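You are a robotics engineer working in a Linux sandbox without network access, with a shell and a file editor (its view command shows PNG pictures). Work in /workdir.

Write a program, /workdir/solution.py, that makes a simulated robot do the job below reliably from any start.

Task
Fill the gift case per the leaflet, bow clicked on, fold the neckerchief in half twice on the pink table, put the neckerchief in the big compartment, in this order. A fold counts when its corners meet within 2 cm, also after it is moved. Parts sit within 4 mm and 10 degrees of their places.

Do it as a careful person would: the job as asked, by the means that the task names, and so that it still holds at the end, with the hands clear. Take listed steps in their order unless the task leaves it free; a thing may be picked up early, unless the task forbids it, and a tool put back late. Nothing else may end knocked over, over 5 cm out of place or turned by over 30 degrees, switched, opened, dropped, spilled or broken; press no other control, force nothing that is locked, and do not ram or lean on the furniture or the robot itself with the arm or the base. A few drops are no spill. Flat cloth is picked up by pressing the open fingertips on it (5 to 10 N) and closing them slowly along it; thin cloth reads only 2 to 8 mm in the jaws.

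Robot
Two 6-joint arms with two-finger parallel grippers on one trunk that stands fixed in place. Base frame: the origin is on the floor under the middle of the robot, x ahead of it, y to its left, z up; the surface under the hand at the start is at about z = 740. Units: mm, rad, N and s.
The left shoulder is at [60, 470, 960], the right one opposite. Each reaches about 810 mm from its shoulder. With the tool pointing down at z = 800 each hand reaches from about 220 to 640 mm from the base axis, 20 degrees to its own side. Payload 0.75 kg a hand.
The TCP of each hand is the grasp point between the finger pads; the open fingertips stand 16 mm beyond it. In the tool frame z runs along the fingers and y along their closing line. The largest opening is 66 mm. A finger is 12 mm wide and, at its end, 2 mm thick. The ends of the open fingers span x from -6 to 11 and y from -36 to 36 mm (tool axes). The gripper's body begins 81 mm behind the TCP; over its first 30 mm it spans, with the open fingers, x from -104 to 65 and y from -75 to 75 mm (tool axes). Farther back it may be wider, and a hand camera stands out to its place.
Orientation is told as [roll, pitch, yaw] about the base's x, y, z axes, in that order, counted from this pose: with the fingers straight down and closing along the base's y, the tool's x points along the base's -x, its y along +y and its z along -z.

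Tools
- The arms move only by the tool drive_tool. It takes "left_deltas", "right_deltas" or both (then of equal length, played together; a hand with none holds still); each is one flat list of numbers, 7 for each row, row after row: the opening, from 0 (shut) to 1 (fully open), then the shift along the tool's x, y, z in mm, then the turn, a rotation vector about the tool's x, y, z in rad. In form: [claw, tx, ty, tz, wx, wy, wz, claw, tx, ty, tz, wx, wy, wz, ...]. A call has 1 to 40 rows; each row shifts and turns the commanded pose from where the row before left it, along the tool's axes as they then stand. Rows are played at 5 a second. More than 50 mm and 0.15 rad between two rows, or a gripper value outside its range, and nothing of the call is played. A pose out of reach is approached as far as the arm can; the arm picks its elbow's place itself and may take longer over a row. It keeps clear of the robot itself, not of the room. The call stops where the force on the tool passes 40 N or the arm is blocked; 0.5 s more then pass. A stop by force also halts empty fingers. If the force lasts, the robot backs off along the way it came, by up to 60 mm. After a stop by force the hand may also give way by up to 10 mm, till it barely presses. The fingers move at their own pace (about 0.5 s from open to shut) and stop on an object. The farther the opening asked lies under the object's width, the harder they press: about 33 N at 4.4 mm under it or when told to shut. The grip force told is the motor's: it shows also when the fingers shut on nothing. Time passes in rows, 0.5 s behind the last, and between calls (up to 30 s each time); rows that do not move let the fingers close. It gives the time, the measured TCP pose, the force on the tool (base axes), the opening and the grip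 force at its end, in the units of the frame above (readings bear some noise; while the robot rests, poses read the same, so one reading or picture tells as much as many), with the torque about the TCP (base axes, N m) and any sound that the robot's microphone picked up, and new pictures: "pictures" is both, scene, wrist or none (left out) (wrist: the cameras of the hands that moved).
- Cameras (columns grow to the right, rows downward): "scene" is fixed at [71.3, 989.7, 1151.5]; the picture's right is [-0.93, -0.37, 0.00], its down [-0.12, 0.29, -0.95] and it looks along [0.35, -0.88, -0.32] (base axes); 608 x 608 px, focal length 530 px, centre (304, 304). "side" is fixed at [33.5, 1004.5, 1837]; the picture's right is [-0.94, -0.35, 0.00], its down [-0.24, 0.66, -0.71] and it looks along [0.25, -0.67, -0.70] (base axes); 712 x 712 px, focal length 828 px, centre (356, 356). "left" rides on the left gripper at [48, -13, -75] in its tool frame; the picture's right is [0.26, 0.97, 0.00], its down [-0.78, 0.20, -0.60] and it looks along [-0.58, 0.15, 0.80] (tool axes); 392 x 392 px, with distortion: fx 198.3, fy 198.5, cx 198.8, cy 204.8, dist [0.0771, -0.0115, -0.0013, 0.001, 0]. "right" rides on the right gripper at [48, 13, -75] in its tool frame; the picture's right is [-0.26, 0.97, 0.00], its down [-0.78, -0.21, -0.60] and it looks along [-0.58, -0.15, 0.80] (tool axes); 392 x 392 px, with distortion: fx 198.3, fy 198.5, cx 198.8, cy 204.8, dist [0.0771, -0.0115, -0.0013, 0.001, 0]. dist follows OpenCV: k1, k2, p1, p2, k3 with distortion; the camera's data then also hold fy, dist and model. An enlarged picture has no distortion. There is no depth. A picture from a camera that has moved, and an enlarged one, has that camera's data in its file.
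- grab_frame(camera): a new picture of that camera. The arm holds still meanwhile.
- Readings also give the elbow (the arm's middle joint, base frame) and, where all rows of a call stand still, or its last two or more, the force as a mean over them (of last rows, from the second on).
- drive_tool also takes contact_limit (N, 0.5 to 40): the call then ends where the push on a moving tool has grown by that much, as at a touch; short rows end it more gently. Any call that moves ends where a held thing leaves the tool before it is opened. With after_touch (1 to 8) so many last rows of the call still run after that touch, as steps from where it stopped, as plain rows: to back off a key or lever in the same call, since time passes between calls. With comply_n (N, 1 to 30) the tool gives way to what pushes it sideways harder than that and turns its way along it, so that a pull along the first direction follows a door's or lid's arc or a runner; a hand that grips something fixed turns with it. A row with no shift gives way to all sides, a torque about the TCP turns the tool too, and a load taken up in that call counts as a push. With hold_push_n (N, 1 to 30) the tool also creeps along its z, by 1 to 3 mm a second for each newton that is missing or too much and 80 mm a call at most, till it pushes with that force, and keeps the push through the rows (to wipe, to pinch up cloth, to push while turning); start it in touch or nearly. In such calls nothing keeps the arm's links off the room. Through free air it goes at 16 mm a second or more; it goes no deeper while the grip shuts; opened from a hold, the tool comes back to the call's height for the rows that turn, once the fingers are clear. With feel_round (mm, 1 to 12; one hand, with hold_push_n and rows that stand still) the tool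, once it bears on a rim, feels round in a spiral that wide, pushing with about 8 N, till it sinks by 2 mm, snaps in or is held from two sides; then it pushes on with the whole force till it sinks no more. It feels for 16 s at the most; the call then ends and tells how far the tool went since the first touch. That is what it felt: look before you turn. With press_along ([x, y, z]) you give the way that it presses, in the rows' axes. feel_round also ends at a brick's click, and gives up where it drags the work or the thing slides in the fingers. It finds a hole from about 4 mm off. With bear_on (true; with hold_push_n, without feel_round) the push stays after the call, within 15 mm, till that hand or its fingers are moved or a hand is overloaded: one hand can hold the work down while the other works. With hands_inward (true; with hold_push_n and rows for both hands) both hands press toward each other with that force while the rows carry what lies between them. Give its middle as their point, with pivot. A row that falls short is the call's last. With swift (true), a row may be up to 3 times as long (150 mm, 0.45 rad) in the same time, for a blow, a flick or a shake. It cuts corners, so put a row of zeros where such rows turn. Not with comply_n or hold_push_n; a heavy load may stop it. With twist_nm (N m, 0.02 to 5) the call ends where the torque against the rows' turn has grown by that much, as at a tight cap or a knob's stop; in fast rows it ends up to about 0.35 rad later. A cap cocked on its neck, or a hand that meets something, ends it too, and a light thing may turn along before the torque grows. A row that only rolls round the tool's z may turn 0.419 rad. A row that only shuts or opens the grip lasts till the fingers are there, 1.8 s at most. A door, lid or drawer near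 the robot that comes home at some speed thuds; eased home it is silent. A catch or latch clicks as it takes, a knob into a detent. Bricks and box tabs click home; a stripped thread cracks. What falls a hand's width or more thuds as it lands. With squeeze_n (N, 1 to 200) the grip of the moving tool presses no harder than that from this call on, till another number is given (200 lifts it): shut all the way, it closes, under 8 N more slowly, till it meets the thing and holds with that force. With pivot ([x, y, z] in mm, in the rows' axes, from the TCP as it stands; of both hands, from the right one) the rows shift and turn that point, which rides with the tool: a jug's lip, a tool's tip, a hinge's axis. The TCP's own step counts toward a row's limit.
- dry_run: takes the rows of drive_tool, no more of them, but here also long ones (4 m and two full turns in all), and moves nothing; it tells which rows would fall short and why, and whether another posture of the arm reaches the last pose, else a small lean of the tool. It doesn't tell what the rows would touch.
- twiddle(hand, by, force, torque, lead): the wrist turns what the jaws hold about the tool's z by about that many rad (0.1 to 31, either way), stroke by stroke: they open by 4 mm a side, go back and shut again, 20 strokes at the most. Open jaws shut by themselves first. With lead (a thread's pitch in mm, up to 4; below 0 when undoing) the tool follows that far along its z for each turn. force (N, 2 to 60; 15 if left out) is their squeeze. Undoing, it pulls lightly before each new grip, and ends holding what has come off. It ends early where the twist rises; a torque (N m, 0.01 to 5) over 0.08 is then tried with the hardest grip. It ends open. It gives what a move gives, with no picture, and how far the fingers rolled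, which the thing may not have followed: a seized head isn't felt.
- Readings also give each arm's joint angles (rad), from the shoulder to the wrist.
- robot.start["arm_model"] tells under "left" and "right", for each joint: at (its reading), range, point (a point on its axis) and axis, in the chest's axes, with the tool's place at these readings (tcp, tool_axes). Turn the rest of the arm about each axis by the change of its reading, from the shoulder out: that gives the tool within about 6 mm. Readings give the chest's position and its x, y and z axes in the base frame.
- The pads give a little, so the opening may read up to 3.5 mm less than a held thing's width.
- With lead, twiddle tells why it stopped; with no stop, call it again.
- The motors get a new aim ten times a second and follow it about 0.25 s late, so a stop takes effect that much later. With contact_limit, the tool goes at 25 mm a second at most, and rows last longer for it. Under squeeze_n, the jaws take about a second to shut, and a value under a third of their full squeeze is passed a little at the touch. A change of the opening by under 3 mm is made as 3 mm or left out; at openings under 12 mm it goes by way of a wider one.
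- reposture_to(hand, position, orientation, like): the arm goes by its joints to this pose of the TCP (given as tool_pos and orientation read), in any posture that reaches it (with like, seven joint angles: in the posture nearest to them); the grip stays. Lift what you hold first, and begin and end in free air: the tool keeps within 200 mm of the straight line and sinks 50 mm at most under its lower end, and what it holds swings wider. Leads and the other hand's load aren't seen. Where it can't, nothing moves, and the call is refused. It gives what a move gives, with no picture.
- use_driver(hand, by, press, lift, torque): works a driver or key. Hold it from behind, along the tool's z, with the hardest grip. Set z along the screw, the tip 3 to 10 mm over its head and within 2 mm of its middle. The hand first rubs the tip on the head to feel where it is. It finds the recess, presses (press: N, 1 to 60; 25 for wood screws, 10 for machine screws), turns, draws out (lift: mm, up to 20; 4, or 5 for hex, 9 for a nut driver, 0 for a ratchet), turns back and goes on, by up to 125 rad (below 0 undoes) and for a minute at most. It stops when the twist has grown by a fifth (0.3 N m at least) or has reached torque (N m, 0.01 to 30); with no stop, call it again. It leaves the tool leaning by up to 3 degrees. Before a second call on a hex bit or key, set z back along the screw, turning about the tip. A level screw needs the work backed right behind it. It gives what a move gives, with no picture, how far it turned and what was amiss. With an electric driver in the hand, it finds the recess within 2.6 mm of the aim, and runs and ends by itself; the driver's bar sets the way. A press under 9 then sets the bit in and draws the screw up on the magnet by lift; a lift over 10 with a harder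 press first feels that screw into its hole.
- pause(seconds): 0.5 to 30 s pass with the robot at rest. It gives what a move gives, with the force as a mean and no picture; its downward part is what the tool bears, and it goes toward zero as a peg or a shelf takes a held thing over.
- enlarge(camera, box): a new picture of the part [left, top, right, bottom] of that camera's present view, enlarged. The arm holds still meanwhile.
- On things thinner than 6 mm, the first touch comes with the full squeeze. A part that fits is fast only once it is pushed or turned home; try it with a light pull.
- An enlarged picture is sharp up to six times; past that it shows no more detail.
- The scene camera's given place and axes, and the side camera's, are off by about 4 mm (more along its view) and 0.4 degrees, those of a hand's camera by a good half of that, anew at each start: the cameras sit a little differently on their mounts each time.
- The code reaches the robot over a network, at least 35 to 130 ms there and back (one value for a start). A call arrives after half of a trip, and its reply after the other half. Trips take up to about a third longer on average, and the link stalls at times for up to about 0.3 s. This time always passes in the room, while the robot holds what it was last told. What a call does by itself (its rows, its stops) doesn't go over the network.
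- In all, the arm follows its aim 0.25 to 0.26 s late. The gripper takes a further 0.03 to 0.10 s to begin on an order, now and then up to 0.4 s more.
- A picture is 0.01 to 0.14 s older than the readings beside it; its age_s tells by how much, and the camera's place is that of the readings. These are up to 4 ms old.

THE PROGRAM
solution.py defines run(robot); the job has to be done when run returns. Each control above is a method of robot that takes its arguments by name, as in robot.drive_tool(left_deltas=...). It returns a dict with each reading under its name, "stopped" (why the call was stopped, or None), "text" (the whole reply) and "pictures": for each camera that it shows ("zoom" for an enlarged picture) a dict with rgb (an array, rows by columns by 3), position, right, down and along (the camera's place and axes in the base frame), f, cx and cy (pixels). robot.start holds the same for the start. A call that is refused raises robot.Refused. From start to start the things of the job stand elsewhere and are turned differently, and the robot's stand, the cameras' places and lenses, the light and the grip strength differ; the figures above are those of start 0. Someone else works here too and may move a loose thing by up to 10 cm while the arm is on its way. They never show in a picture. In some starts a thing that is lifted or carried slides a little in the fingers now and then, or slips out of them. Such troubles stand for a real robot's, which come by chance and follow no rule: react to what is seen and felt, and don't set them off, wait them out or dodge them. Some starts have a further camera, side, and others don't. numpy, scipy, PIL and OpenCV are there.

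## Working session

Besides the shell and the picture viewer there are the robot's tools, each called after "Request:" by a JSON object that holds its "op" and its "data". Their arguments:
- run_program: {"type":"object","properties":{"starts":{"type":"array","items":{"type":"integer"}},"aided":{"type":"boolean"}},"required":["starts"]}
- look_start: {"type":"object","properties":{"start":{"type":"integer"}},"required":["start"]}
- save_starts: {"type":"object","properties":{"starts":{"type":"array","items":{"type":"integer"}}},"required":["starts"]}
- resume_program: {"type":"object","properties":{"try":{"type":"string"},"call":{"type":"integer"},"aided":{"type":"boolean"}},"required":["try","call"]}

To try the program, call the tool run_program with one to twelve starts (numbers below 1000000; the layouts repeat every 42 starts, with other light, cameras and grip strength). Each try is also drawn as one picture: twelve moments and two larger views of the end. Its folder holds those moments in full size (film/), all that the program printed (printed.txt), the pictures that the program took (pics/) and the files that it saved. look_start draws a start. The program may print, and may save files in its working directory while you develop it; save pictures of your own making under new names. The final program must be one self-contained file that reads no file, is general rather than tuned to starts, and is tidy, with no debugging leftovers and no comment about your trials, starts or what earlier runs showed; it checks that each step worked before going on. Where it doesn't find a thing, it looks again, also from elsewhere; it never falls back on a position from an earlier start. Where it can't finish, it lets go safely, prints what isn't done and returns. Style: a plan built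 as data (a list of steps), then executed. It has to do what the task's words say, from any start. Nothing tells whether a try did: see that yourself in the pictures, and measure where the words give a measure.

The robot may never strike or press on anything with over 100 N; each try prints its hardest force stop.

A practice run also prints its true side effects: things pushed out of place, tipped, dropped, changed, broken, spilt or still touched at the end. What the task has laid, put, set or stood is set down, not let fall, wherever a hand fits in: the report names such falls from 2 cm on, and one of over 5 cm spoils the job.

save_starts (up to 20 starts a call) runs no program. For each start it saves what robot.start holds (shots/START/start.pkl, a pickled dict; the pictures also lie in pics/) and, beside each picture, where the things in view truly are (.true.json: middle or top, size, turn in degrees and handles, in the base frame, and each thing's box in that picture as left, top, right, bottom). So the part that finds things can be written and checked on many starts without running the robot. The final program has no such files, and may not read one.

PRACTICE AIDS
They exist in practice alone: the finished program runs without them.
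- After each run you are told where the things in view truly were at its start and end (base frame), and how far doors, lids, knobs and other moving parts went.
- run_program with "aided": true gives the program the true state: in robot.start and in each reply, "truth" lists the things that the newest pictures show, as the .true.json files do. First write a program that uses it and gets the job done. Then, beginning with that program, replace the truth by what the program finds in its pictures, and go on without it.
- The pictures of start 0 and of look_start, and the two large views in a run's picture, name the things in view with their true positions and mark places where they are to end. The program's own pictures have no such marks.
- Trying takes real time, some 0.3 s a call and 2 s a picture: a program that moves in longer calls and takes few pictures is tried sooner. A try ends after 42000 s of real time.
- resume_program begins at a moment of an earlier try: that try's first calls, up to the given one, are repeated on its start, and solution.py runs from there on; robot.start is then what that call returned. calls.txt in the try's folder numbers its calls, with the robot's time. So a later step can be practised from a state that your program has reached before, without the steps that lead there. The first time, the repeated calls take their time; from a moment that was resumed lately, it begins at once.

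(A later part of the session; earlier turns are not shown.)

```bash
cd /workdir && cat tools/f.sh && cat src/sb_cloth.py && cat src/sc_folding.py
```

```text
# final build
cat src/s*.py | grep -v '# DEV$' > solution.py; python3 -c "exec(open('solution.py').read())"; python3 -m pyflakes solution.py 2>/dev/null; grep -n -E "note\(|DEV|checkpoint" solution.py; wc solution.py


# ---------------------------------------------------------------------------------------------
# Sliding, pinching and carrying the cloth
# ---------------------------------------------------------------------------------------------

LEANS = np.arange(0, 0.9, 0.01)


def on_top(pose, height=0.0, opening=20.0):
    """The tool pose with its lowest fingertip at that height."""
    return raised(pose, height - apply(pose, finger_points(opening))[:, 2].min())


def press_on(arm, pose, force, thickness, level=TABLE_Z):
    """Sets the fingertips on cloth of that thickness; the touch tells how high the hand truly is."""
    arm.settle(raised(pose, 6), 1.5)
    arm.move(raised(pose, thickness - 1.2), step=3)
    arm.push(-force * UP)
    arm.tool.feel_height(arm.tip(), (on_top(arm.pose(), level + thickness, arm.grip) - arm.pose())[2, 3])
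    note("touch", arm.side, (arm.pose() - pose)[:3, 3], turn_of(inv(pose) @ arm.pose()) * 1e3, arm.force)  # DEV


def room_round(world, pose, enough):
    """How far the cloth at that pose would be from the other things."""
    edges = apply(raised(pose, 2), surface_points(world.cloth.shape, 10))
    return min([enough] + [shape.distances(apply(inv(place), edges)).min() for shape, place in world.scene(world.cloth)[2:]])


def sliding_way(world, goal):
    """The cloth's poses on its way to the goal; it first backs off from what it would be pushed against."""
    start = world.cloth.pose()
    turns = [frame((-back, 0, 0)) @ start for back in (0, 20, 40, 60)]
    turn = best_of(turns, lambda turn: min(room_round(world, pose, 4) for pose in between(goal, turn, 8)), 4)
    return [start] + line(start, turn, 6) + line(turn, goal, 6, 0.04)


def slide(world, arm, goal, spot=(0, 0, 0)):
    """Moves the cloth over what it lies on, with the open fingertips pressed on a spot of it."""
    way, room = sliding_way(world, goal), Room(world, arm, [world.cloth], alone=True)

    def cost(hand):
        poses = [pose @ hand for pose in way[::6] + [goal]]
        effort = sum(strain(arm, pose, 30) for pose in poses)
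        return effort if effort < np.inf and min(map(room.arm_gap, poses)) > 10 else np.inf

    hand = min((on_top(hand_at(spot, yaw, lean)) for yaw in spins(8) for lean in (0, 0.3, -0.3, 0.6, -0.6)), key=cost)
    if cost(hand) == np.inf:
        raise Trouble("the neckerchief is out of reach")
    make_way(world, arm)
    arm.grip = FULL_OPENING
    travel(world, arm, within_reach(arm, raised(way[0] @ hand, 50)))
    press_on(arm, way[0] @ hand, 2, 0.7, goal[2, 3])
    arm.push(-2 * UP, [pose @ hand for pose in way[1:]])
    arm.move(within_reach(arm, raised(arm.pose(), 60)), step=12)
    world.cloth.put(None, goal, on_table(6, 0.08))


def smooth(world, arm, spot, tilt=0.013):
    """One fingertip holds the cloth down at the spot; the other, a little higher, strokes it out along the spot's x."""
    hand, openings = frame(turn=(0, -tilt, 0)) @ hand_at((0, 0, 0), -QUARTER), np.linspace(7, 64, 15)
    path = [spot @ frame((opening / 2, 0, tilt * opening / 2)) @ hand for opening in openings]
    make_way(world, arm)
    arm.grip = openings[0]
    travel(world, arm, raised(path[0], 40))
    press_on(arm, path[0], 3, 2, spot[2, 3])
    arm.push(-3 * UP, path, openings)
    arm.move(raised(arm.pose(), 60))


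def lay_ready(world, goal, point, will_do=lambda: True):
    """Slides the cloth till a point of it, given in half lengths and widths, lies at the goal."""
    cloth, arm = world.cloth, world.arms["right"]
    for _ in range(5):
        look_at_cloth(world, arm)
        offset = frame(cloth.shape.high * (*point, 0))
        miss = inv(goal) @ cloth.pose() @ offset
        note("STAGE", miss[:2, 3], np.degrees(turn_of(miss)[2]))  # DEV
        if norm(miss[:2, 3]) < 10 and abs(turn_of(miss)[2]) < 0.08 and will_do():
            return
        slide(world, arm, goal @ inv(offset) @ yawed(-0.12 * turn_of(miss)[2]))  # it turns less than the hand
    raise Trouble("the neckerchief does not come to lie right")


def lean_into_reach(arm, pose):
    """The pose, leaned about its fingertips towards or away from the shoulder as little as it takes."""
    tip = apply(pose, FINGERTIP)
    axis = unit(np.cross(tip - SHOULDERS[arm.side], UP))
    leans = sorted(np.r_[LEANS, -LEANS[1:25]], key=abs)
    return best_of((frame(tip, axis * lean) @ frame(-tip) @ pose for lean in leans), arm.leeway, 0.07)


def carry(goals, step=10.0, learn=0.0):
    """Takes the hands to their goals together, the fingertips in straight lines."""
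    for _ in range(3):
        count, paths = max(len(line(arm.pose(), goal, step)) for arm, goal in goals.items()), {}
        for arm, goal in goals.items():
            tips = between(arm.pose() @ frame(FINGERTIP), goal @ frame(FINGERTIP), count)
            paths[arm] = [arm.tool.readings_at(lean_into_reach(arm, tip @ frame(-FINGERTIP))) for tip in tips]
        try:
            return drive(paths, {}, learn)
        except Slipped:
            note("CARRY STOP", [arm.tool.opening for arm in goals])  # DEV
            continue
    raise Trouble("the cloth keeps slipping")


def carry_cloth(goals, step=10.0, learn=0.0):
    """Jaws that hold the cloth may creep shut as their pads give; those that lose it snap shut."""
    before = {arm: arm.tool.opening for arm in goals}
    carry(goals, step, learn)
    if any(arm.tool.opening < min(opening - 1, 0.2) for arm, opening in before.items()):
        raise Trouble("the neckerchief has slipped out")


class Pinch:
    """A hold on an edge of the cloth, at a frame whose x points inwards.  The hand is given in that frame."""
    OUTSIDE = 7

    def __init__(self, arm, edge, hand, opening, layers, creep=0.5, tilt=0.17):
        self.arm, self.edge, self.hand, self.opening = arm, edge, hand, opening
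        self.layers, self.creep, self.tilt = layers, creep, tilt
        self.force = 12 + 10 * norm(hand[:2, 2]) * (layers == 1)  # leaning fingers ride over one layer more easily

    def spot(self, opening=0.0):
        """Where the middle between the fingers is while they close."""
        return self.edge @ frame((self.opening / 2 - self.OUTSIDE + self.creep * (self.opening - opening) / 2, 0, 0))

    def stroke(self, opening):
        """The hand tilts as it closes, so that the outer finger stays on the table and sweeps up all layers."""
        width = max(opening, 8)
        tilt = min((1 + 0.5 * self.layers - 0.7 * width / self.opening) / width, self.tilt)
        return on_top(self.spot(width) @ frame(turn=(0, -tilt, 0)) @ self.hand, TABLE_Z + 0.2, width)

    def above(self, height):
        return raised(self.spot(self.opening) @ self.hand, height)

    def pin(self):
        """Shifts the push to the inner finger, so that the cloth stays put under it."""
        pose = self.spot(self.opening) @ frame(turn=(0, 0.005, 0)) @ self.hand
        self.arm.push(-self.force * UP, [on_top(pose, TABLE_Z + 1, self.opening)])


def holding(arm):
    return not arm.grip and arm.tool.opening > (0.15 if arm.squeeze > 1 else 1.3)


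def gather(pinches):
    """Closes the fingers slowly along the table.  The robot may stop when the cloth slides past them: they go on."""
    for _ in range(4):
        opening = max(pinch.arm.tool.opening for pinch in pinches)
        openings, paths = np.r_[np.linspace(opening, 0, int(opening / 3) + 2)[1:], 0], {}
        for pinch in pinches:
            paths[pinch.arm] = [pinch.arm.bent(pinch.arm.tool.readings_at(pinch.stroke(gap)), -pinch.force * UP)
                                for gap in openings]
        with contextlib.suppress(Slipped):
            drive(paths, dict.fromkeys(paths, openings * (openings > 9)), squeeze_n=200)
            note("SHUT", [(arm.tool.opening, arm.squeeze) for arm in paths])  # DEV
            return play(dict.fromkeys(paths, [[0] * 7] * 4), squeeze_n=15)
    raise Trouble("the cloth keeps slipping")


def pick_up(pinches):
    """Pinches the cloth and lifts it a little.

    Of two layers the crease is taken first: that raises the loose edges, so that the other hand gets both.
    """
    carry({pinch.arm: pinch.above(25) for pinch in pinches}, 15)
    for pinch in pinches:
        press_on(pinch.arm, pinch.stroke(pinch.opening), 12, 0.2)
    checkpoint(DEV["world"], "press%d" % pinches[0].layers, pinches)  # DEV
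    in_turn = pinches[0].layers == 2
    if in_turn:
        pinches[0].pin()
    for group in [pinches[1:], pinches[:1]] if in_turn else [pinches]:
        gather(group)
        carry({pinch.arm: pinch.spot() @ frame((0, -3 * pinch.arm.sign, 28)) @ pinch.hand for pinch in group}, 5)
        held(DEV["world"], "UP" + group[0].arm.side[0], pinches[0].edge, [pinches[0].arm])  # DEV
        if DEV.get("miss", {}).pop(pinches[0].layers, 0): release([pinch.arm for pinch in pinches], group[0].opening); raise Trouble("forced miss")  # DEV
        if not all(holding(pinch.arm) for pinch in group):
            release([pinch.arm for pinch in pinches], group[0].opening)
            raise Trouble("the fingers get no hold of the neckerchief")
    for pinch in pinches:
        if not pinch.arm.in_step:
            pinch.arm.resync()
    note("TEST", [pinch.arm.side[0] for pinch in pinches], [(pinch.arm.tool.opening, pinch.arm.squeeze) for pinch in pinches])  # DEV


def release(arms, opening):
    """Lets the pleats go without spreading them, and draws the fingers off along their length."""
    for arm in arms:
        arm.grip = opening
    play({arm: [[opening / FULL_OPENING] + [0] * 6] * 2 for arm in arms})
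    for length, step in ((25, 3), (85, 15)):
        carry({arm: arm.pose() @ frame((0, 0, -length)) for arm in arms}, step)


def put_cloth_down(world):
    """Lowers the hands that are shut on the cloth as far as there is room, and lets it go."""
    rooms = {arm: Room(world, arm, [world.cloth], alone=True) for arm in world.arms.values()
             if not arm.grip and not arm.held}

    def can_sink(arm, drop):
        pose = lean_into_reach(arm, raised(arm.pose(), -drop))
        return min(rooms[arm].gap(apply(pose, FINGER_POINTS)), rooms[arm].arm_gap(pose)) > 5

    if any(holding(arm) and arm.tool.opening < 8 for arm in rooms):
        drop = next(drop for drop in itertools.count(0, 5) if not all(can_sink(arm, drop + 5) for arm in rooms))
        carry({arm: raised(arm.pose(), -drop) for arm in rooms})
        release(rooms, 16)


# ---------------------------------------------------------------------------------------------
# Folding the cloth and putting it away
# ---------------------------------------------------------------------------------------------

OLD_PLEAT = {"left": (-7, 3, 0), "right": (-4, 3, 0)}  # a hem pinched anew unrolls farther, and is narrower


class Fold:
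    """Both hands take the near edge, so far in from its ends, and lay it on the far edge.

    They land off that by (x, y), since the pleats between the fingers unroll when they are let go.
    The open end of a hem of two layers is tipped forward as it lands.
    One end tends to stay curled, and is smoothed out by a stroke, given from where that end has landed.
    """

    def __init__(self, layers, opening, insets, landing, curled, stroke):
        self.layers, self.opening, self.insets = layers, opening, insets
        self.landing, self.curled, self.stroke = landing, curled, stroke


def edge_hand(arm, lean):
    """In the cloth's frame: the hand that closes along x, with its camera on the left, leaning to its own side."""
    return on_top(hand_at((0, 0, 0), -QUARTER, arm.sign * lean))


def first_in_reach(pinches, others=(), margin=0.1):
    """The first of the pinches that is in reach and keeps clear of the hands at the others."""
    hands = [arm_points(other.arm, other.above(0)) for other in others]
    for pinch in pinches:
        if pinch.arm.leeway(pinch.above(30)) > margin and pinch.arm.leeway(pinch.stroke(0)) > -0.07 and all(
                ARM_SHAPES[5].distances(apply(inv(pinch.above(height)), points)).min() > 24
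                for points in hands for height in (0, 25)):
            return pinch
    raise Trouble("the neckerchief is out of reach")


def edge_pinches(fold, corners):
    """The least leaning pinches at the two corners, the right one first; that one rather tilts less than leans."""
    pinches = {}
    for arm in sorted(corners, key=lambda arm: arm.sign):
        edge = corners[arm] @ frame((0, -arm.sign * fold.insets[arm.side], 0))
        tilts, margin = ((0.17, 0.14, 0.11), 0.055) if arm.side == "right" else ((0.17,), 0.1)
        options = (Pinch(arm, edge, edge_hand(arm, lean), fold.opening, fold.layers, tilt=tilt)
                   for lean in LEANS for tilt in tilts)
        pinches[arm] = first_in_reach(options, pinches.values(), margin)
    return pinches


def near_corners(world, pose):
    return {arm: pose @ frame(world.cloth.shape.high * (-1, arm.sign, 0)) for arm in world.arms.values()}


def measure_corners(world, fold, heights):
    """Each hand measures its corner of the near edge, from ever closer by."""
    corners = near_corners(world, world.cloth.pose())
    for arm, height in itertools.product(edge_pinches(fold, corners), heights):
        lookout = frame((0, 30 * min(arm.sign, 0), 0)) @ edge_pinches(fold, corners)[arm].above(height)
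        arm.grip = fold.opening
        travel(world, arm, lean_into_reach(arm, lookout))
        corners[arm] = find_corner(world, arm, corners[arm], (-1, arm.sign), 0.9 * height)
        near(world, "CORNER " + arm.side, corners[arm])  # DEV
    return corners


def smooth_near_edge(world):
    """Strokes out the pleat that a pinch has left."""
    x, y, _ = world.cloth.shape.high
    for along in (0, 16 - y, y - 16):
        smooth(world, world.arms["right"], world.cloth.pose() @ frame((62 - x, along, 0), (0, 0, np.pi)))


def take_near_edge(world, fold):
    """Lays the cloth ready, smoothed if an earlier pinch has come to nothing, and picks it up with both hands."""
    cloth = world.cloth
    lay_for_fold(world, fold)
    if cloth.pleats:
        smooth_near_edge(world)
        lay_for_fold(world, fold)
    pinches = edge_pinches(fold, measure_corners(world, fold, (110, 50) if cloth.pleats else (50,)))
    cloth.pleats += 1
    pick_up(list(pinches.values()))
    held(world, "HELD", world.cloth.pose(), pinches)  # DEV
    return pinches


class Hem:
    """The edge that both hands hold.  Its way is told from the place where it is to land."""

    def __init__(self, world, fold, pinches):
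        right, left = (pinch.spot() for pinch in pinches.values())
        self.world, self.fold = world, fold
        self.place, self.half = between(left, right, 2)[0], norm((left - right)[:3, 3]) / 2
        self.hands = {arm: pinch.hand for arm, pinch in pinches.items()}
        self.reach, self.tipped = self.half + fold.insets["right"], False

    def spot(self, arm, x, y, z):
        shift = OLD_PLEAT[arm.side] if self.world.cloth.pleats > 1 else (0, 0, 0)
        return self.place @ frame(shift) @ frame((x, y + arm.sign * (self.half + 1), z))

    def pose(self, arm, x, y, z):
        """The hand at its end of the hem, turned a little if it has to keep clear of the case."""
        room = Room(self.world, arm, [self.world.cloth], alone=True)
        hand = on_top(frame(turn=(0, 0.7 * (self.tipped and arm.side == "right"), 0)) @ self.hands[arm])
        poses = [self.spot(arm, x, y, z) @ yawed(turn) @ hand for turn in (0, 0.08, -0.08, 0.16, -0.16, 0.3, -0.3)]
        return best_of(poses, lambda pose: room.arm_gap(lean_into_reach(arm, pose)), 15)

    def go(self, x, y, z, step=10.0, learn=0.0):
        (carry_cloth if z > 30 else carry)({arm: self.pose(arm, x, y, z) for arm in self.hands}, step, learn)

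    def far_corners(self, behind):
        """Where the hands' cameras see the far corners.  One that is covered is taken to lie under the landing place."""
        for arm in self.hands:
            corner = self.place @ frame((0, arm.sign * self.reach, 0))
            with contextlib.suppress(Trouble):
                corner = find_corner(self.world, arm, corner, (1, arm.sign), behind)
            yield corner

    def aim(self, behind):
        """Follows the far corners, which creep along while the cloth is lifted."""
        right, left = self.far_corners(behind)
        turn = np.clip(heading((inv(right) @ left)[:, 3]) - QUARTER, -0.2, 0.2)
        self.place = right @ yawed(turn) @ frame((0, self.reach, 0))
        near(self.world, "SEEN left", left), near(self.world, "SEEN right", right)  # DEV

    def land(self):
        """From high up, lays the lower half out and the upper on it; tells whether the far edge has stayed put."""
        x, y = self.fold.landing
        for behind, height in ((60, 174), (90, 168)):
            self.aim(behind)
            self.go(-177, 0, height)
        self.go(x - 101, 0, 135)
        self.go(x - 51, y, 100, 8, 0.7)
        self.aim(25)
        self.tipped = self.fold.layers > 1
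        self.go(x - 16, y, 54, 8, 0.7)
        self.go(x - 2, y, 24, 6, 0.7)
        checkpoint(self.world, "over%d" % self.fold.layers, self)  # DEV
        self.go(x, y, 2.5 + 1.2 * self.fold.layers)
        hem_result(self.world, "LAND", self)  # DEV
        self.tipped = False
        ahead = [(inv(self.place) @ corner)[0, 3] for corner in self.far_corners(45)]
        note("COVER%d" % self.fold.layers, ints(ahead), true(self.world) is not None and ints(apply(inv(self.place), DEV["corners"])[:, 0]))  # DEV
        return max(ahead) < 10.5


def lay_over(world, hem):
    """Lifts the hem high, so that the far edge creeps into reach, and lays it on that edge."""
    aside = np.clip(apply(inv(hem.place), world.case.pose()[:3, 3] + (20, -166, 0))[1] - hem.half, -40, 40)
    for height in (50, 120, 210):
        hem.go(0, aside * (height > 50), height)
    hem.place = hem.place @ frame((130, aside, 0))
    for tries_left in (2, 1, 0):
        if hem.land() or not tries_left:
            break
        note("RETRY landing")  # DEV
        for x, height in ((-40, 54), (-130, 150), (-130, 210)):
            hem.go(x, 0, height)
    release(hem.hands, 7)
    hem_result(world, "REL", hem)  # DEV
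    smooth(world, world.arms["right"], hem.spot(world.arms[hem.fold.curled], *hem.fold.landing, 0) @ hem.fold.stroke)
    hem_result(world, "SMO", hem)  # DEV
    world.cloth.layers, world.cloth.pleats = 2 * hem.fold.layers, 0
    world.cloth.put(None, hem.place @ frame((-80, 0, 0), (0, 0, QUARTER * (hem.fold.layers == 1))), np.zeros(6))
    hem.fold.layers > 1 and hem_result(world, "END", hem)  # DEV


def beside_case(world, x, y, gap):
    """A place on the table, moved sideways as far as the gap to the case's middle and the table's edge demand."""
    return x, np.clip(y, *(world.case.pose()[1, 3] - gap - (185, 0))), TABLE_Z


def room_behind(world, fold, pose):
    """How much nearer to the robot's stand the hands could come when they pinch the cloth at that pose."""
    hands = []
    for arm, pinch in edge_pinches(fold, near_corners(world, pose)).items():
        hand = pinch.stroke(pinch.opening)
        hands += [hand, link_frames(arm.side, arm.tool.readings_at(hand))[-1]]
    return min(STAND.distances(apply(hand, ARM_POINTS[5])).min() for hand in hands) - 12


def folding_place(world, fold):
    """Where the near left corner is to lie: turned to the left arm and well out, as far as the leaflet allows."""
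    def room(corner):
        pose = corner @ frame(world.cloth.shape.high * (1, -1, 0))
        behind = room_behind(world, fold, pose)
        return behind > 5, min(room_round(world, frame((-20, 0, 0)) @ pose, 32) - 20, behind)

    return max((frame(beside_case(world, 286 - 2.5 * k, -145, 211), (0, 0, max(0.22 - 0.02 * k, 0.03))) for k in range(16)),
               key=room)


def lay_for_fold(world, fold):
    note("PLACE", folding_place(world, fold)[:2, 3])  # DEV
    lay_ready(world, folding_place(world, fold), (-1, 1), lambda: room_behind(world, fold, world.cloth.pose()) > 0)


def fold_cloth(world, fold):
    if world.cloth.layers == fold.layers:
        lay_over(world, Hem(world, fold, take_near_edge(world, fold)))
    look_at_cloth(world, world.arms["right"])
    checkpoint(world, "fold%d" % fold.layers)  # DEV


def swing_round(world):
    """Draws the far end of the strip round, so that it can be turned without meeting the case."""
    slide(world, world.arms["right"], frame(beside_case(world, world.cloth.pose()[0, 3] + 35, -270, 336)), (120, -15, 0))


def compartment(world):
    """The frame at the middle of the big compartment's floor whose x points to the folding place."""
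    return world.case.pose() @ frame((28, 0, FLOOR), (0, 0, -QUARTER))


def stow_cloth(world):
    """Takes the packet by its last crease and draws it over the wall, so low that it stays flat."""
    cloth, middle, right = world.cloth, compartment(world), world.arms["right"]
    arm = right if distance(right, middle) < 692 else world.arms["left"]
    lay_ready(world, middle @ frame((157, 0, -FLOOR)), (-1, 0))
    result(world, "FLAT", cloth.pose())  # DEV
    checkpoint(world, "ready")  # DEV
    crease = cloth.pose() @ frame((-cloth.shape.high[0], 0, 0))
    pinch = first_in_reach(Pinch(arm, crease, on_top(hand_at((0, 0, 0), QUARTER, lean)), 34, 3, 0.7) for lean in LEANS)
    make_way(world, arm)
    arm.grip = pinch.opening
    travel(world, arm, lean_into_reach(arm, pinch.above(60)))
    pick_up([pinch])
    carry_cloth({arm: middle @ frame((135, 0, 56)) @ pinch.hand}, 8)
    for x, z in ((75, 52), (20, 39), (max(-42, distance(arm, middle) - 716), 10)):
        carry({arm: middle @ on_top(hand_at((x, 0, 0), QUARTER), z)}, 8)
        note("GAP", filled(world, arm))  # DEV
    release([arm], 16)
    cloth.put(None, middle, np.zeros(6))
    result(world, "INCASE", middle)  # DEV


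def centre_cloth(world):
    """Sees to it that the packet lies on the compartment's floor, clear of the walls."""
    middle = compartment(world)
    arm = nearer_arm(world, middle)
    points = apply(inv(middle), silhouette(world, list(views_of_cloth(world, arm)), middle[2, 3])[0]) * (1, 1, 0)
    inside = points[abs(points).max(1) < 90]
    if len(inside) < 1500:
        raise Trouble("it does not lie in the compartment")
    miss = (points.min(0) + points.max(0)) / 2
    note("INSIDE", points.min(0), points.max(0), len(inside))  # DEV
    if norm(miss) > 24 or len(inside) < 3200:
        world.cloth.put(None, middle @ frame(miss), np.zeros(6))
        slide(world, arm, middle, inside.mean(0) - miss)
        result(world, "SLID", middle)  # DEV
        raise Trouble("it lay against a wall")
```

```bash
cd /workdir && sh tools/f.sh; python3 tools/unused.py; cp solution.py tmp/final_182.py; rm -rf tmp/src_182; cp -r src tmp/src_182; ls tools
```

```text
  2303  13723 113268 solution.py
undefined set() longest 126
all.py
at.py
b.sh
boot.py
bund.py
c.sh
c1.py
c2.py
calls.py
card.py
cl.sh
col.py
core0.py
cover.py
creep.py
crop.py
csim.py
ed.py
f.sh
f1.py
fing.py
flap.py
flap2.py
fric.py
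g.sh
gath.py
geo.py
ins.py
lh.py
lib.py
lift.py
miss.py
mont.py
o.sh
off.py
p1.py
p2.py
parts.py
rect.py
reg.py
reg2.py
replay.py
stat.py
stow.py
surv.sh
tab.py
tcase.py
tsurv.py
unused.py
w.sh
weak.py
```

Request:
{"op": "run_program", "data": {"starts": [212,213,214,215,216,217]}}

```text
start 212: the program ran to its end; ended at 840 s after 589 calls; force stops 0; side effects: none; picture: runs/182_start212/film.png
truly, at the start (base frame, mm): long divider middle [415.0, 202.0, 765.0], turned 0.0 degrees; short divider middle [285.0, 333.0, 765.0], turned -90.0 degrees; short divider middle [285.0, 297.0, 765.0], turned -90.0 degrees; short divider middle [285.0, 261.0, 765.0], turned -90.0 degrees; greeting card middle [285.0, 369.0, 767.0], turned 0.0 degrees; soap box middle [607.0, 222.0, 779.0], turned -27.0 degrees; rose water bottle middle [262.0, 216.0, 785.0], turned -51.0 degrees; amber oil bottle middle [616.0, 100.0, 785.0], turned -101.0 degrees; incense box middle [536.0, 399.0, 779.0], turned -3.0 degrees; red bow middle [424.0, 315.0, 752.0], turned 129.0 degrees; neckerchief middle [470.0, -294.0, 740.0], its own corners [[274.0, -155.0, 740.0], [331.0, -490.0, 740.0], [666.0, -433.0, 740.0], [609.0, -98.0, 740.0]], 100% lying open; pink table top [580.0, -70.0, 740.0], turned -90.0 degrees; big compartment top [447.0, 45.0, 746.0], turned -90.0 degrees; gift case middle [415.0, 45.0, 765.0], turned -90.0 degrees
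truly, at the end (base frame, mm): long divider middle [315.0, 68.0, 765.0], turned -90.0 degrees; short divider middle [286.0, 18.0, 765.0], turned -90.0 degrees; short divider middle [286.0, 67.0, 765.0], turned -90.0 degrees; short divider middle [285.0, 118.0, 765.0], turned 90.0 degrees; greeting card middle [532.0, 7.0, 799.0], turned 90.0 degrees; soap box middle [286.0, 143.0, 785.0], turned -90.0 degrees; rose water bottle middle [285.0, 92.0, 791.0], turned -85.0 degrees; amber oil bottle middle [285.0, 41.0, 791.0], turned -131.0 degrees; incense box middle [285.0, -7.0, 785.0], turned -90.0 degrees; red bow middle [532.0, 67.0, 788.0], turned 90.0 degrees; neckerchief middle [417.0, 69.0, 750.0], its own corners [[350.0, 3.0, 746.0], [350.0, 3.0, 753.0], [354.0, 6.0, 754.0], [361.0, 0.0, 746.0]], 19% lying open; big compartment top [425.0, 67.0, 746.0], turned -90.0 degrees
All done.

start 213: the program ran to its end; ended at 775 s after 608 calls; force stops 0; side effects: none; picture: runs/182_start213/film.png
truly, at the start (base frame, mm): long divider middle [468.0, 384.0, 759.0], turned -105.0 degrees; short divider middle [285.0, 333.0, 765.0], turned -90.0 degrees; short divider middle [285.0, 297.0, 765.0], turned -90.0 degrees; short divider middle [285.0, 261.0, 765.0], turned -90.0 degrees; greeting card middle [285.0, 369.0, 767.0], turned 0.0 degrees; soap box middle [658.0, 245.0, 779.0], turned 167.0 degrees; rose water bottle middle [659.0, 353.0, 785.0], turned -116.0 degrees; amber oil bottle middle [554.0, 239.0, 785.0], turned -101.0 degrees; incense box middle [275.0, 497.0, 779.0], turned 113.0 degrees; red bow middle [359.0, 325.0, 752.0], turned -66.0 degrees; neckerchief middle [482.0, -276.0, 740.0], its own corners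 [[321.0, -97.0, 740.0], [303.0, -437.0, 740.0], [643.0, -455.0, 740.0], [661.0, -115.0, 740.0]], 100% lying open; pink table top [580.0, -70.0, 740.0], turned -90.0 degrees; big compartment top [447.0, 45.0, 746.0], turned -90.0 degrees; gift case middle [415.0, 45.0, 765.0], turned -90.0 degrees
truly, at the end (base frame, mm): long divider middle [317.0, 59.0, 765.0], turned 91.0 degrees; short divider middle [289.0, 58.0, 765.0], turned -89.0 degrees; short divider middle [286.0, 108.0, 765.0], turned -89.0 degrees; greeting card middle [536.0, 3.0, 799.0], turned 91.0 degrees; soap box middle [285.0, 133.0, 785.0], turned 91.0 degrees; rose water bottle middle [288.0, 83.0, 791.0], turned 179.0 degrees; amber oil bottle middle [287.0, 33.0, 791.0], turned -160.0 degrees; incense box middle [289.0, -17.0, 785.0], turned 2.0 degrees; red bow middle [430.0, 302.0, 752.0], turned -154.0 degrees; neckerchief middle [482.0, -276.0, 740.0], its own corners [[321.0, -97.0, 740.0], [303.0, -437.0, 740.0], [643.0, -455.0, 740.0], [661.0, -115.0, 740.0]], 100% lying open; pink table top [580.0, -70.0, 740.0], turned -90.0 degrees; big compartment top [428.0, 61.0, 746.0], turned -89.0 degrees
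incense box: the arm was stopped
bow: the arm was stopped
bow: it is not where it was
bow: it is not where it was
bow: it is not where it was
bow: it is not where it was
bow: it is not where it was
bow: it is not where it was
bow: it is not where it was
Not done: bow, make room to fold, first fold, swing the neckerchief round, second fold, case back in its place, neckerchief into the big compartment, neckerchief clear of the walls

start 214: the program ran to its end; ended at 883 s after 618 calls; force stops 0; side effects: none; picture: runs/182_start214/film.png
truly, at the start (base frame, mm): long divider middle [373.0, 440.0, 759.0], turned 102.0 degrees; short divider middle [285.0, 333.0, 765.0], turned -90.0 degrees; short divider middle [285.0, 297.0, 765.0], turned -90.0 degrees; short divider middle [285.0, 261.0, 765.0], turned -90.0 degrees; greeting card middle [285.0, 369.0, 767.0], turned 0.0 degrees; soap box middle [498.0, 298.0, 779.0], turned 133.0 degrees; rose water bottle middle [439.0, 501.0, 785.0], turned -1.0 degrees; amber oil bottle middle [567.0, 220.0, 785.0], turned -61.0 degrees; incense box middle [262.0, 461.0, 779.0], turned 48.0 degrees; red bow middle [648.0, 378.0, 752.0], turned 56.0 degrees; neckerchief middle [456.0, -313.0, 740.0], its own corners [[295.0, -134.0, 740.0], [277.0, -474.0, 740.0], [617.0, -492.0, 740.0], [635.0, -152.0, 740.0]], 100% lying open; pink table top [580.0, -70.0, 740.0], turned -90.0 degrees; big compartment top [447.0, 45.0, 746.0], turned -90.0 degrees; gift case middle [415.0, 45.0, 765.0], turned -90.0 degrees
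truly, at the end (base frame, mm): long divider middle [319.0, 64.0, 765.0], turned 92.0 degrees; short divider middle [291.0, 13.0, 765.0], turned -88.0 degrees; short divider middle [289.0, 63.0, 765.0], turned -88.0 degrees; short divider middle [288.0, 112.0, 765.0], turned -88.0 degrees; greeting card middle [537.0, 9.0, 799.0], turned 92.0 degrees; soap box middle [288.0, 138.0, 785.0], turned 91.0 degrees; rose water bottle middle [289.0, 87.0, 791.0], turned -62.0 degrees; amber oil bottle middle [292.0, 37.0, 791.0], turned -89.0 degrees; incense box middle [292.0, -14.0, 785.0], turned 1.0 degrees; red bow middle [536.0, 70.0, 788.0], turned 2.0 degrees; neckerchief middle [420.0, 64.0, 749.0], its own corners [[355.0, -7.0, 746.0], [361.0, -5.0, 749.0], [364.0, -4.0, 752.0], [366.0, -12.0, 746.0]], 20% lying open; pink table top [580.0, -70.0, 740.0], turned -90.0 degrees; big compartment top [429.0, 66.0, 746.0], turned -88.0 degrees
rose water bottle: the arm was stopped
All done.

start 215: the program ran to its end; ended at 855 s after 578 calls; force stops 0; side effects: none; picture: runs/182_start215/film.png
truly, at the start (base frame, mm): long divider middle [415.0, 202.0, 765.0], turned 0.0 degrees; short divider middle [285.0, 333.0, 765.0], turned -90.0 degrees; short divider middle [285.0, 297.0, 765.0], turned -90.0 degrees; short divider middle [285.0, 261.0, 765.0], turned -90.0 degrees; greeting card middle [285.0, 369.0, 767.0], turned 0.0 degrees; soap box middle [672.0, 214.0, 779.0], turned 159.0 degrees; rose water bottle middle [521.0, 252.0, 785.0], turned 88.0 degrees; amber oil bottle middle [565.0, 422.0, 785.0], turned -13.0 degrees; incense box middle [579.0, 353.0, 779.0], turned 22.0 degrees; red bow middle [337.0,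 464.0, 752.0], turned 40.0 degrees; neckerchief middle [432.0, -327.0, 740.0], its own corners [[268.0, -151.0, 740.0], [256.0, -491.0, 740.0], [596.0, -503.0, 740.0], [608.0, -163.0, 740.0]], 100% lying open; pink table top [580.0, -70.0, 740.0], turned -90.0 degrees; big compartment top [447.0, 45.0, 746.0], turned -90.0 degrees; gift case middle [415.0, 45.0, 765.0], turned -90.0 degrees; gift case leaflet middle [714.0, -75.0, 873.0], turned -93.0 degrees
truly, at the end (base frame, mm): long divider middle [317.0, 63.0, 765.0], turned -89.0 degrees; short divider middle [287.0, 12.0, 765.0], turned -90.0 degrees; short divider middle [288.0, 62.0, 765.0], turned -89.0 degrees; short divider middle [287.0, 112.0, 765.0], turned -90.0 degrees; greeting card middle [534.0, 5.0, 799.0], turned 91.0 degrees; soap box middle [287.0, 137.0, 785.0], turned 179.0 degrees; rose water bottle middle [287.0, 87.0, 791.0], turned 41.0 degrees; amber oil bottle middle [287.0, 37.0, 791.0], turned -90.0 degrees; incense box middle [289.0, -14.0, 785.0], turned -89.0 degrees; red bow middle [534.0, 65.0, 788.0], turned 91.0 degrees; neckerchief middle [418.0, 52.0, 749.0], its own corners [[348.0, -10.0, 748.0], [356.0, -14.0, 748.0], [353.0, -5.0, 753.0], [355.0, -9.0, 746.0]], 20% lying open; pink table top [580.0, -70.0, 740.0], turned -90.0 degrees; big compartment top [427.0, 64.0, 746.0], turned -89.0 degrees
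All done.

start 216: the program ran to its end; ended at 887 s after 629 calls; force stops 0; side effects: none; picture: runs/182_start216/film.png
truly, at the start (base frame, mm): long divider middle [415.0, 202.0, 765.0], turned 0.0 degrees; short divider middle [285.0, 333.0, 765.0], turned -90.0 degrees; short divider middle [285.0, 297.0, 765.0], turned -90.0 degrees; short divider middle [285.0, 261.0, 765.0], turned -90.0 degrees; greeting card middle [285.0, 369.0, 767.0], turned 0.0 degrees; soap box middle [480.0, 416.0, 779.0], turned 10.0 degrees; rose water bottle middle [722.0, 339.0, 785.0], turned 175.0 degrees; amber oil bottle middle [609.0, 175.0, 785.0], turned -69.0 degrees; incense box middle [618.0, 265.0, 779.0], turned 105.0 degrees; red bow middle [475.0, 271.0, 752.0], turned -138.0 degrees; neckerchief middle [437.0, -290.0, 740.0], its own corners [[325.0, -77.0, 740.0], [224.0, -402.0, 740.0], [549.0, -503.0, 740.0], [650.0, -178.0, 740.0]], 100% lying open; pink table top [580.0, -70.0, 740.0], turned -90.0 degrees; big compartment top [447.0, 45.0, 746.0], turned -90.0 degrees; gift case middle [415.0, 45.0, 765.0], turned -90.0 degrees
truly, at the end (base frame, mm): long divider middle [316.0, 67.0, 765.0], turned -90.0 degrees; short divider middle [286.0, 17.0, 765.0], turned -90.0 degrees; short divider middle [286.0, 67.0, 765.0], turned -90.0 degrees; short divider middle [286.0, 118.0, 765.0], turned -90.0 degrees; greeting card middle [533.0, 6.0, 799.0], turned 90.0 degrees; soap box middle [286.0, 143.0, 785.0], turned -90.0 degrees; rose water bottle middle [286.0, 91.0, 791.0], turned -155.0 degrees; amber oil bottle middle [288.0, 42.0, 791.0], turned -97.0 degrees; incense box middle [285.0, -9.0, 785.0], turned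 0.0 degrees; red bow middle [533.0, 67.0, 788.0], turned -135.0 degrees; neckerchief middle [411.0, -37.0, 759.0], its own corners [[342.0, -86.0, 743.0], [346.0, -94.0, 741.0], [338.0, -81.0, 741.0], [345.0, -90.0, 740.0]], 17% lying open; pink table top [580.0, -70.0, 740.0], turned -90.0 degrees; big compartment top [426.0, 67.0, 746.0], turned -90.0 degrees
neckerchief clear of the walls: it does not lie in the compartment
neckerchief clear of the walls: it does not lie in the compartment
neckerchief clear of the walls: it does not lie in the compartment
neckerchief clear of the walls: it does not lie in the compartment
neckerchief clear of the walls: it does not lie in the compartment
neckerchief clear of the walls: it does not lie in the compartment
neckerchief clear of the walls: it does not lie in the compartment
neckerchief clear of the walls: it does not lie in the compartment
Not done: neckerchief clear of the walls

start 217: the program ran to its end; ended at 855 s after 589 calls; force stops 0; side effects: none; picture: runs/182_start217/film.png
truly, at the start (base frame, mm): long divider middle [415.0, 202.0, 765.0], turned 0.0 degrees; short divider middle [285.0, 333.0, 765.0], turned -90.0 degrees; short divider middle [285.0, 297.0, 765.0], turned -90.0 degrees; short divider middle [285.0, 261.0, 765.0], turned -90.0 degrees; greeting card middle [285.0, 369.0, 767.0], turned 0.0 degrees; soap box middle [471.0, 279.0, 779.0], turned 174.0 degrees; rose water bottle middle [379.0, 380.0, 785.0], turned -135.0 degrees; amber oil bottle middle [669.0, 220.0, 785.0], turned -114.0 degrees; incense box middle [470.0, 474.0, 779.0], turned -65.0 degrees; red bow middle [510.0, 358.0, 752.0], turned -21.0 degrees; neckerchief middle [431.0,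 -298.0, 740.0], its own corners [[276.0, -114.0, 740.0], [247.0, -453.0, 740.0], [586.0, -482.0, 740.0], [615.0, -143.0, 740.0]], 100% lying open; pink table top [580.0, -70.0, 740.0], turned -90.0 degrees; big compartment top [447.0, 45.0, 746.0], turned -90.0 degrees; gift case middle [415.0, 45.0, 765.0], turned -90.0 degrees
truly, at the end (base frame, mm): long divider middle [317.0, 67.0, 765.0], turned -89.0 degrees; short divider middle [288.0, 16.0, 765.0], turned -89.0 degrees; short divider middle [287.0, 67.0, 765.0], turned -89.0 degrees; short divider middle [287.0, 116.0, 765.0], turned -89.0 degrees; greeting card middle [534.0, 9.0, 799.0], turned 91.0 degrees; soap box middle [285.0, 142.0, 785.0], turned 91.0 degrees; rose water bottle middle [287.0, 91.0, 791.0], turned 179.0 degrees; amber oil bottle middle [287.0, 42.0, 791.0], turned -154.0 degrees; incense box middle [287.0, -9.0, 785.0], turned -179.0 degrees; red bow middle [534.0, 69.0, 788.0], turned -45.0 degrees; neckerchief middle [422.0, 72.0, 749.0], its own corners [[366.0, 4.0, 748.0], [370.0, -8.0, 747.0], [367.0, -3.0, 749.0], [377.0, -5.0, 746.0]], 20% lying open; pink table top [580.0, -70.0, 740.0], turned -90.0 degrees; big compartment top [427.0, 68.0, 746.0], turned -89.0 degrees
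All done.
```

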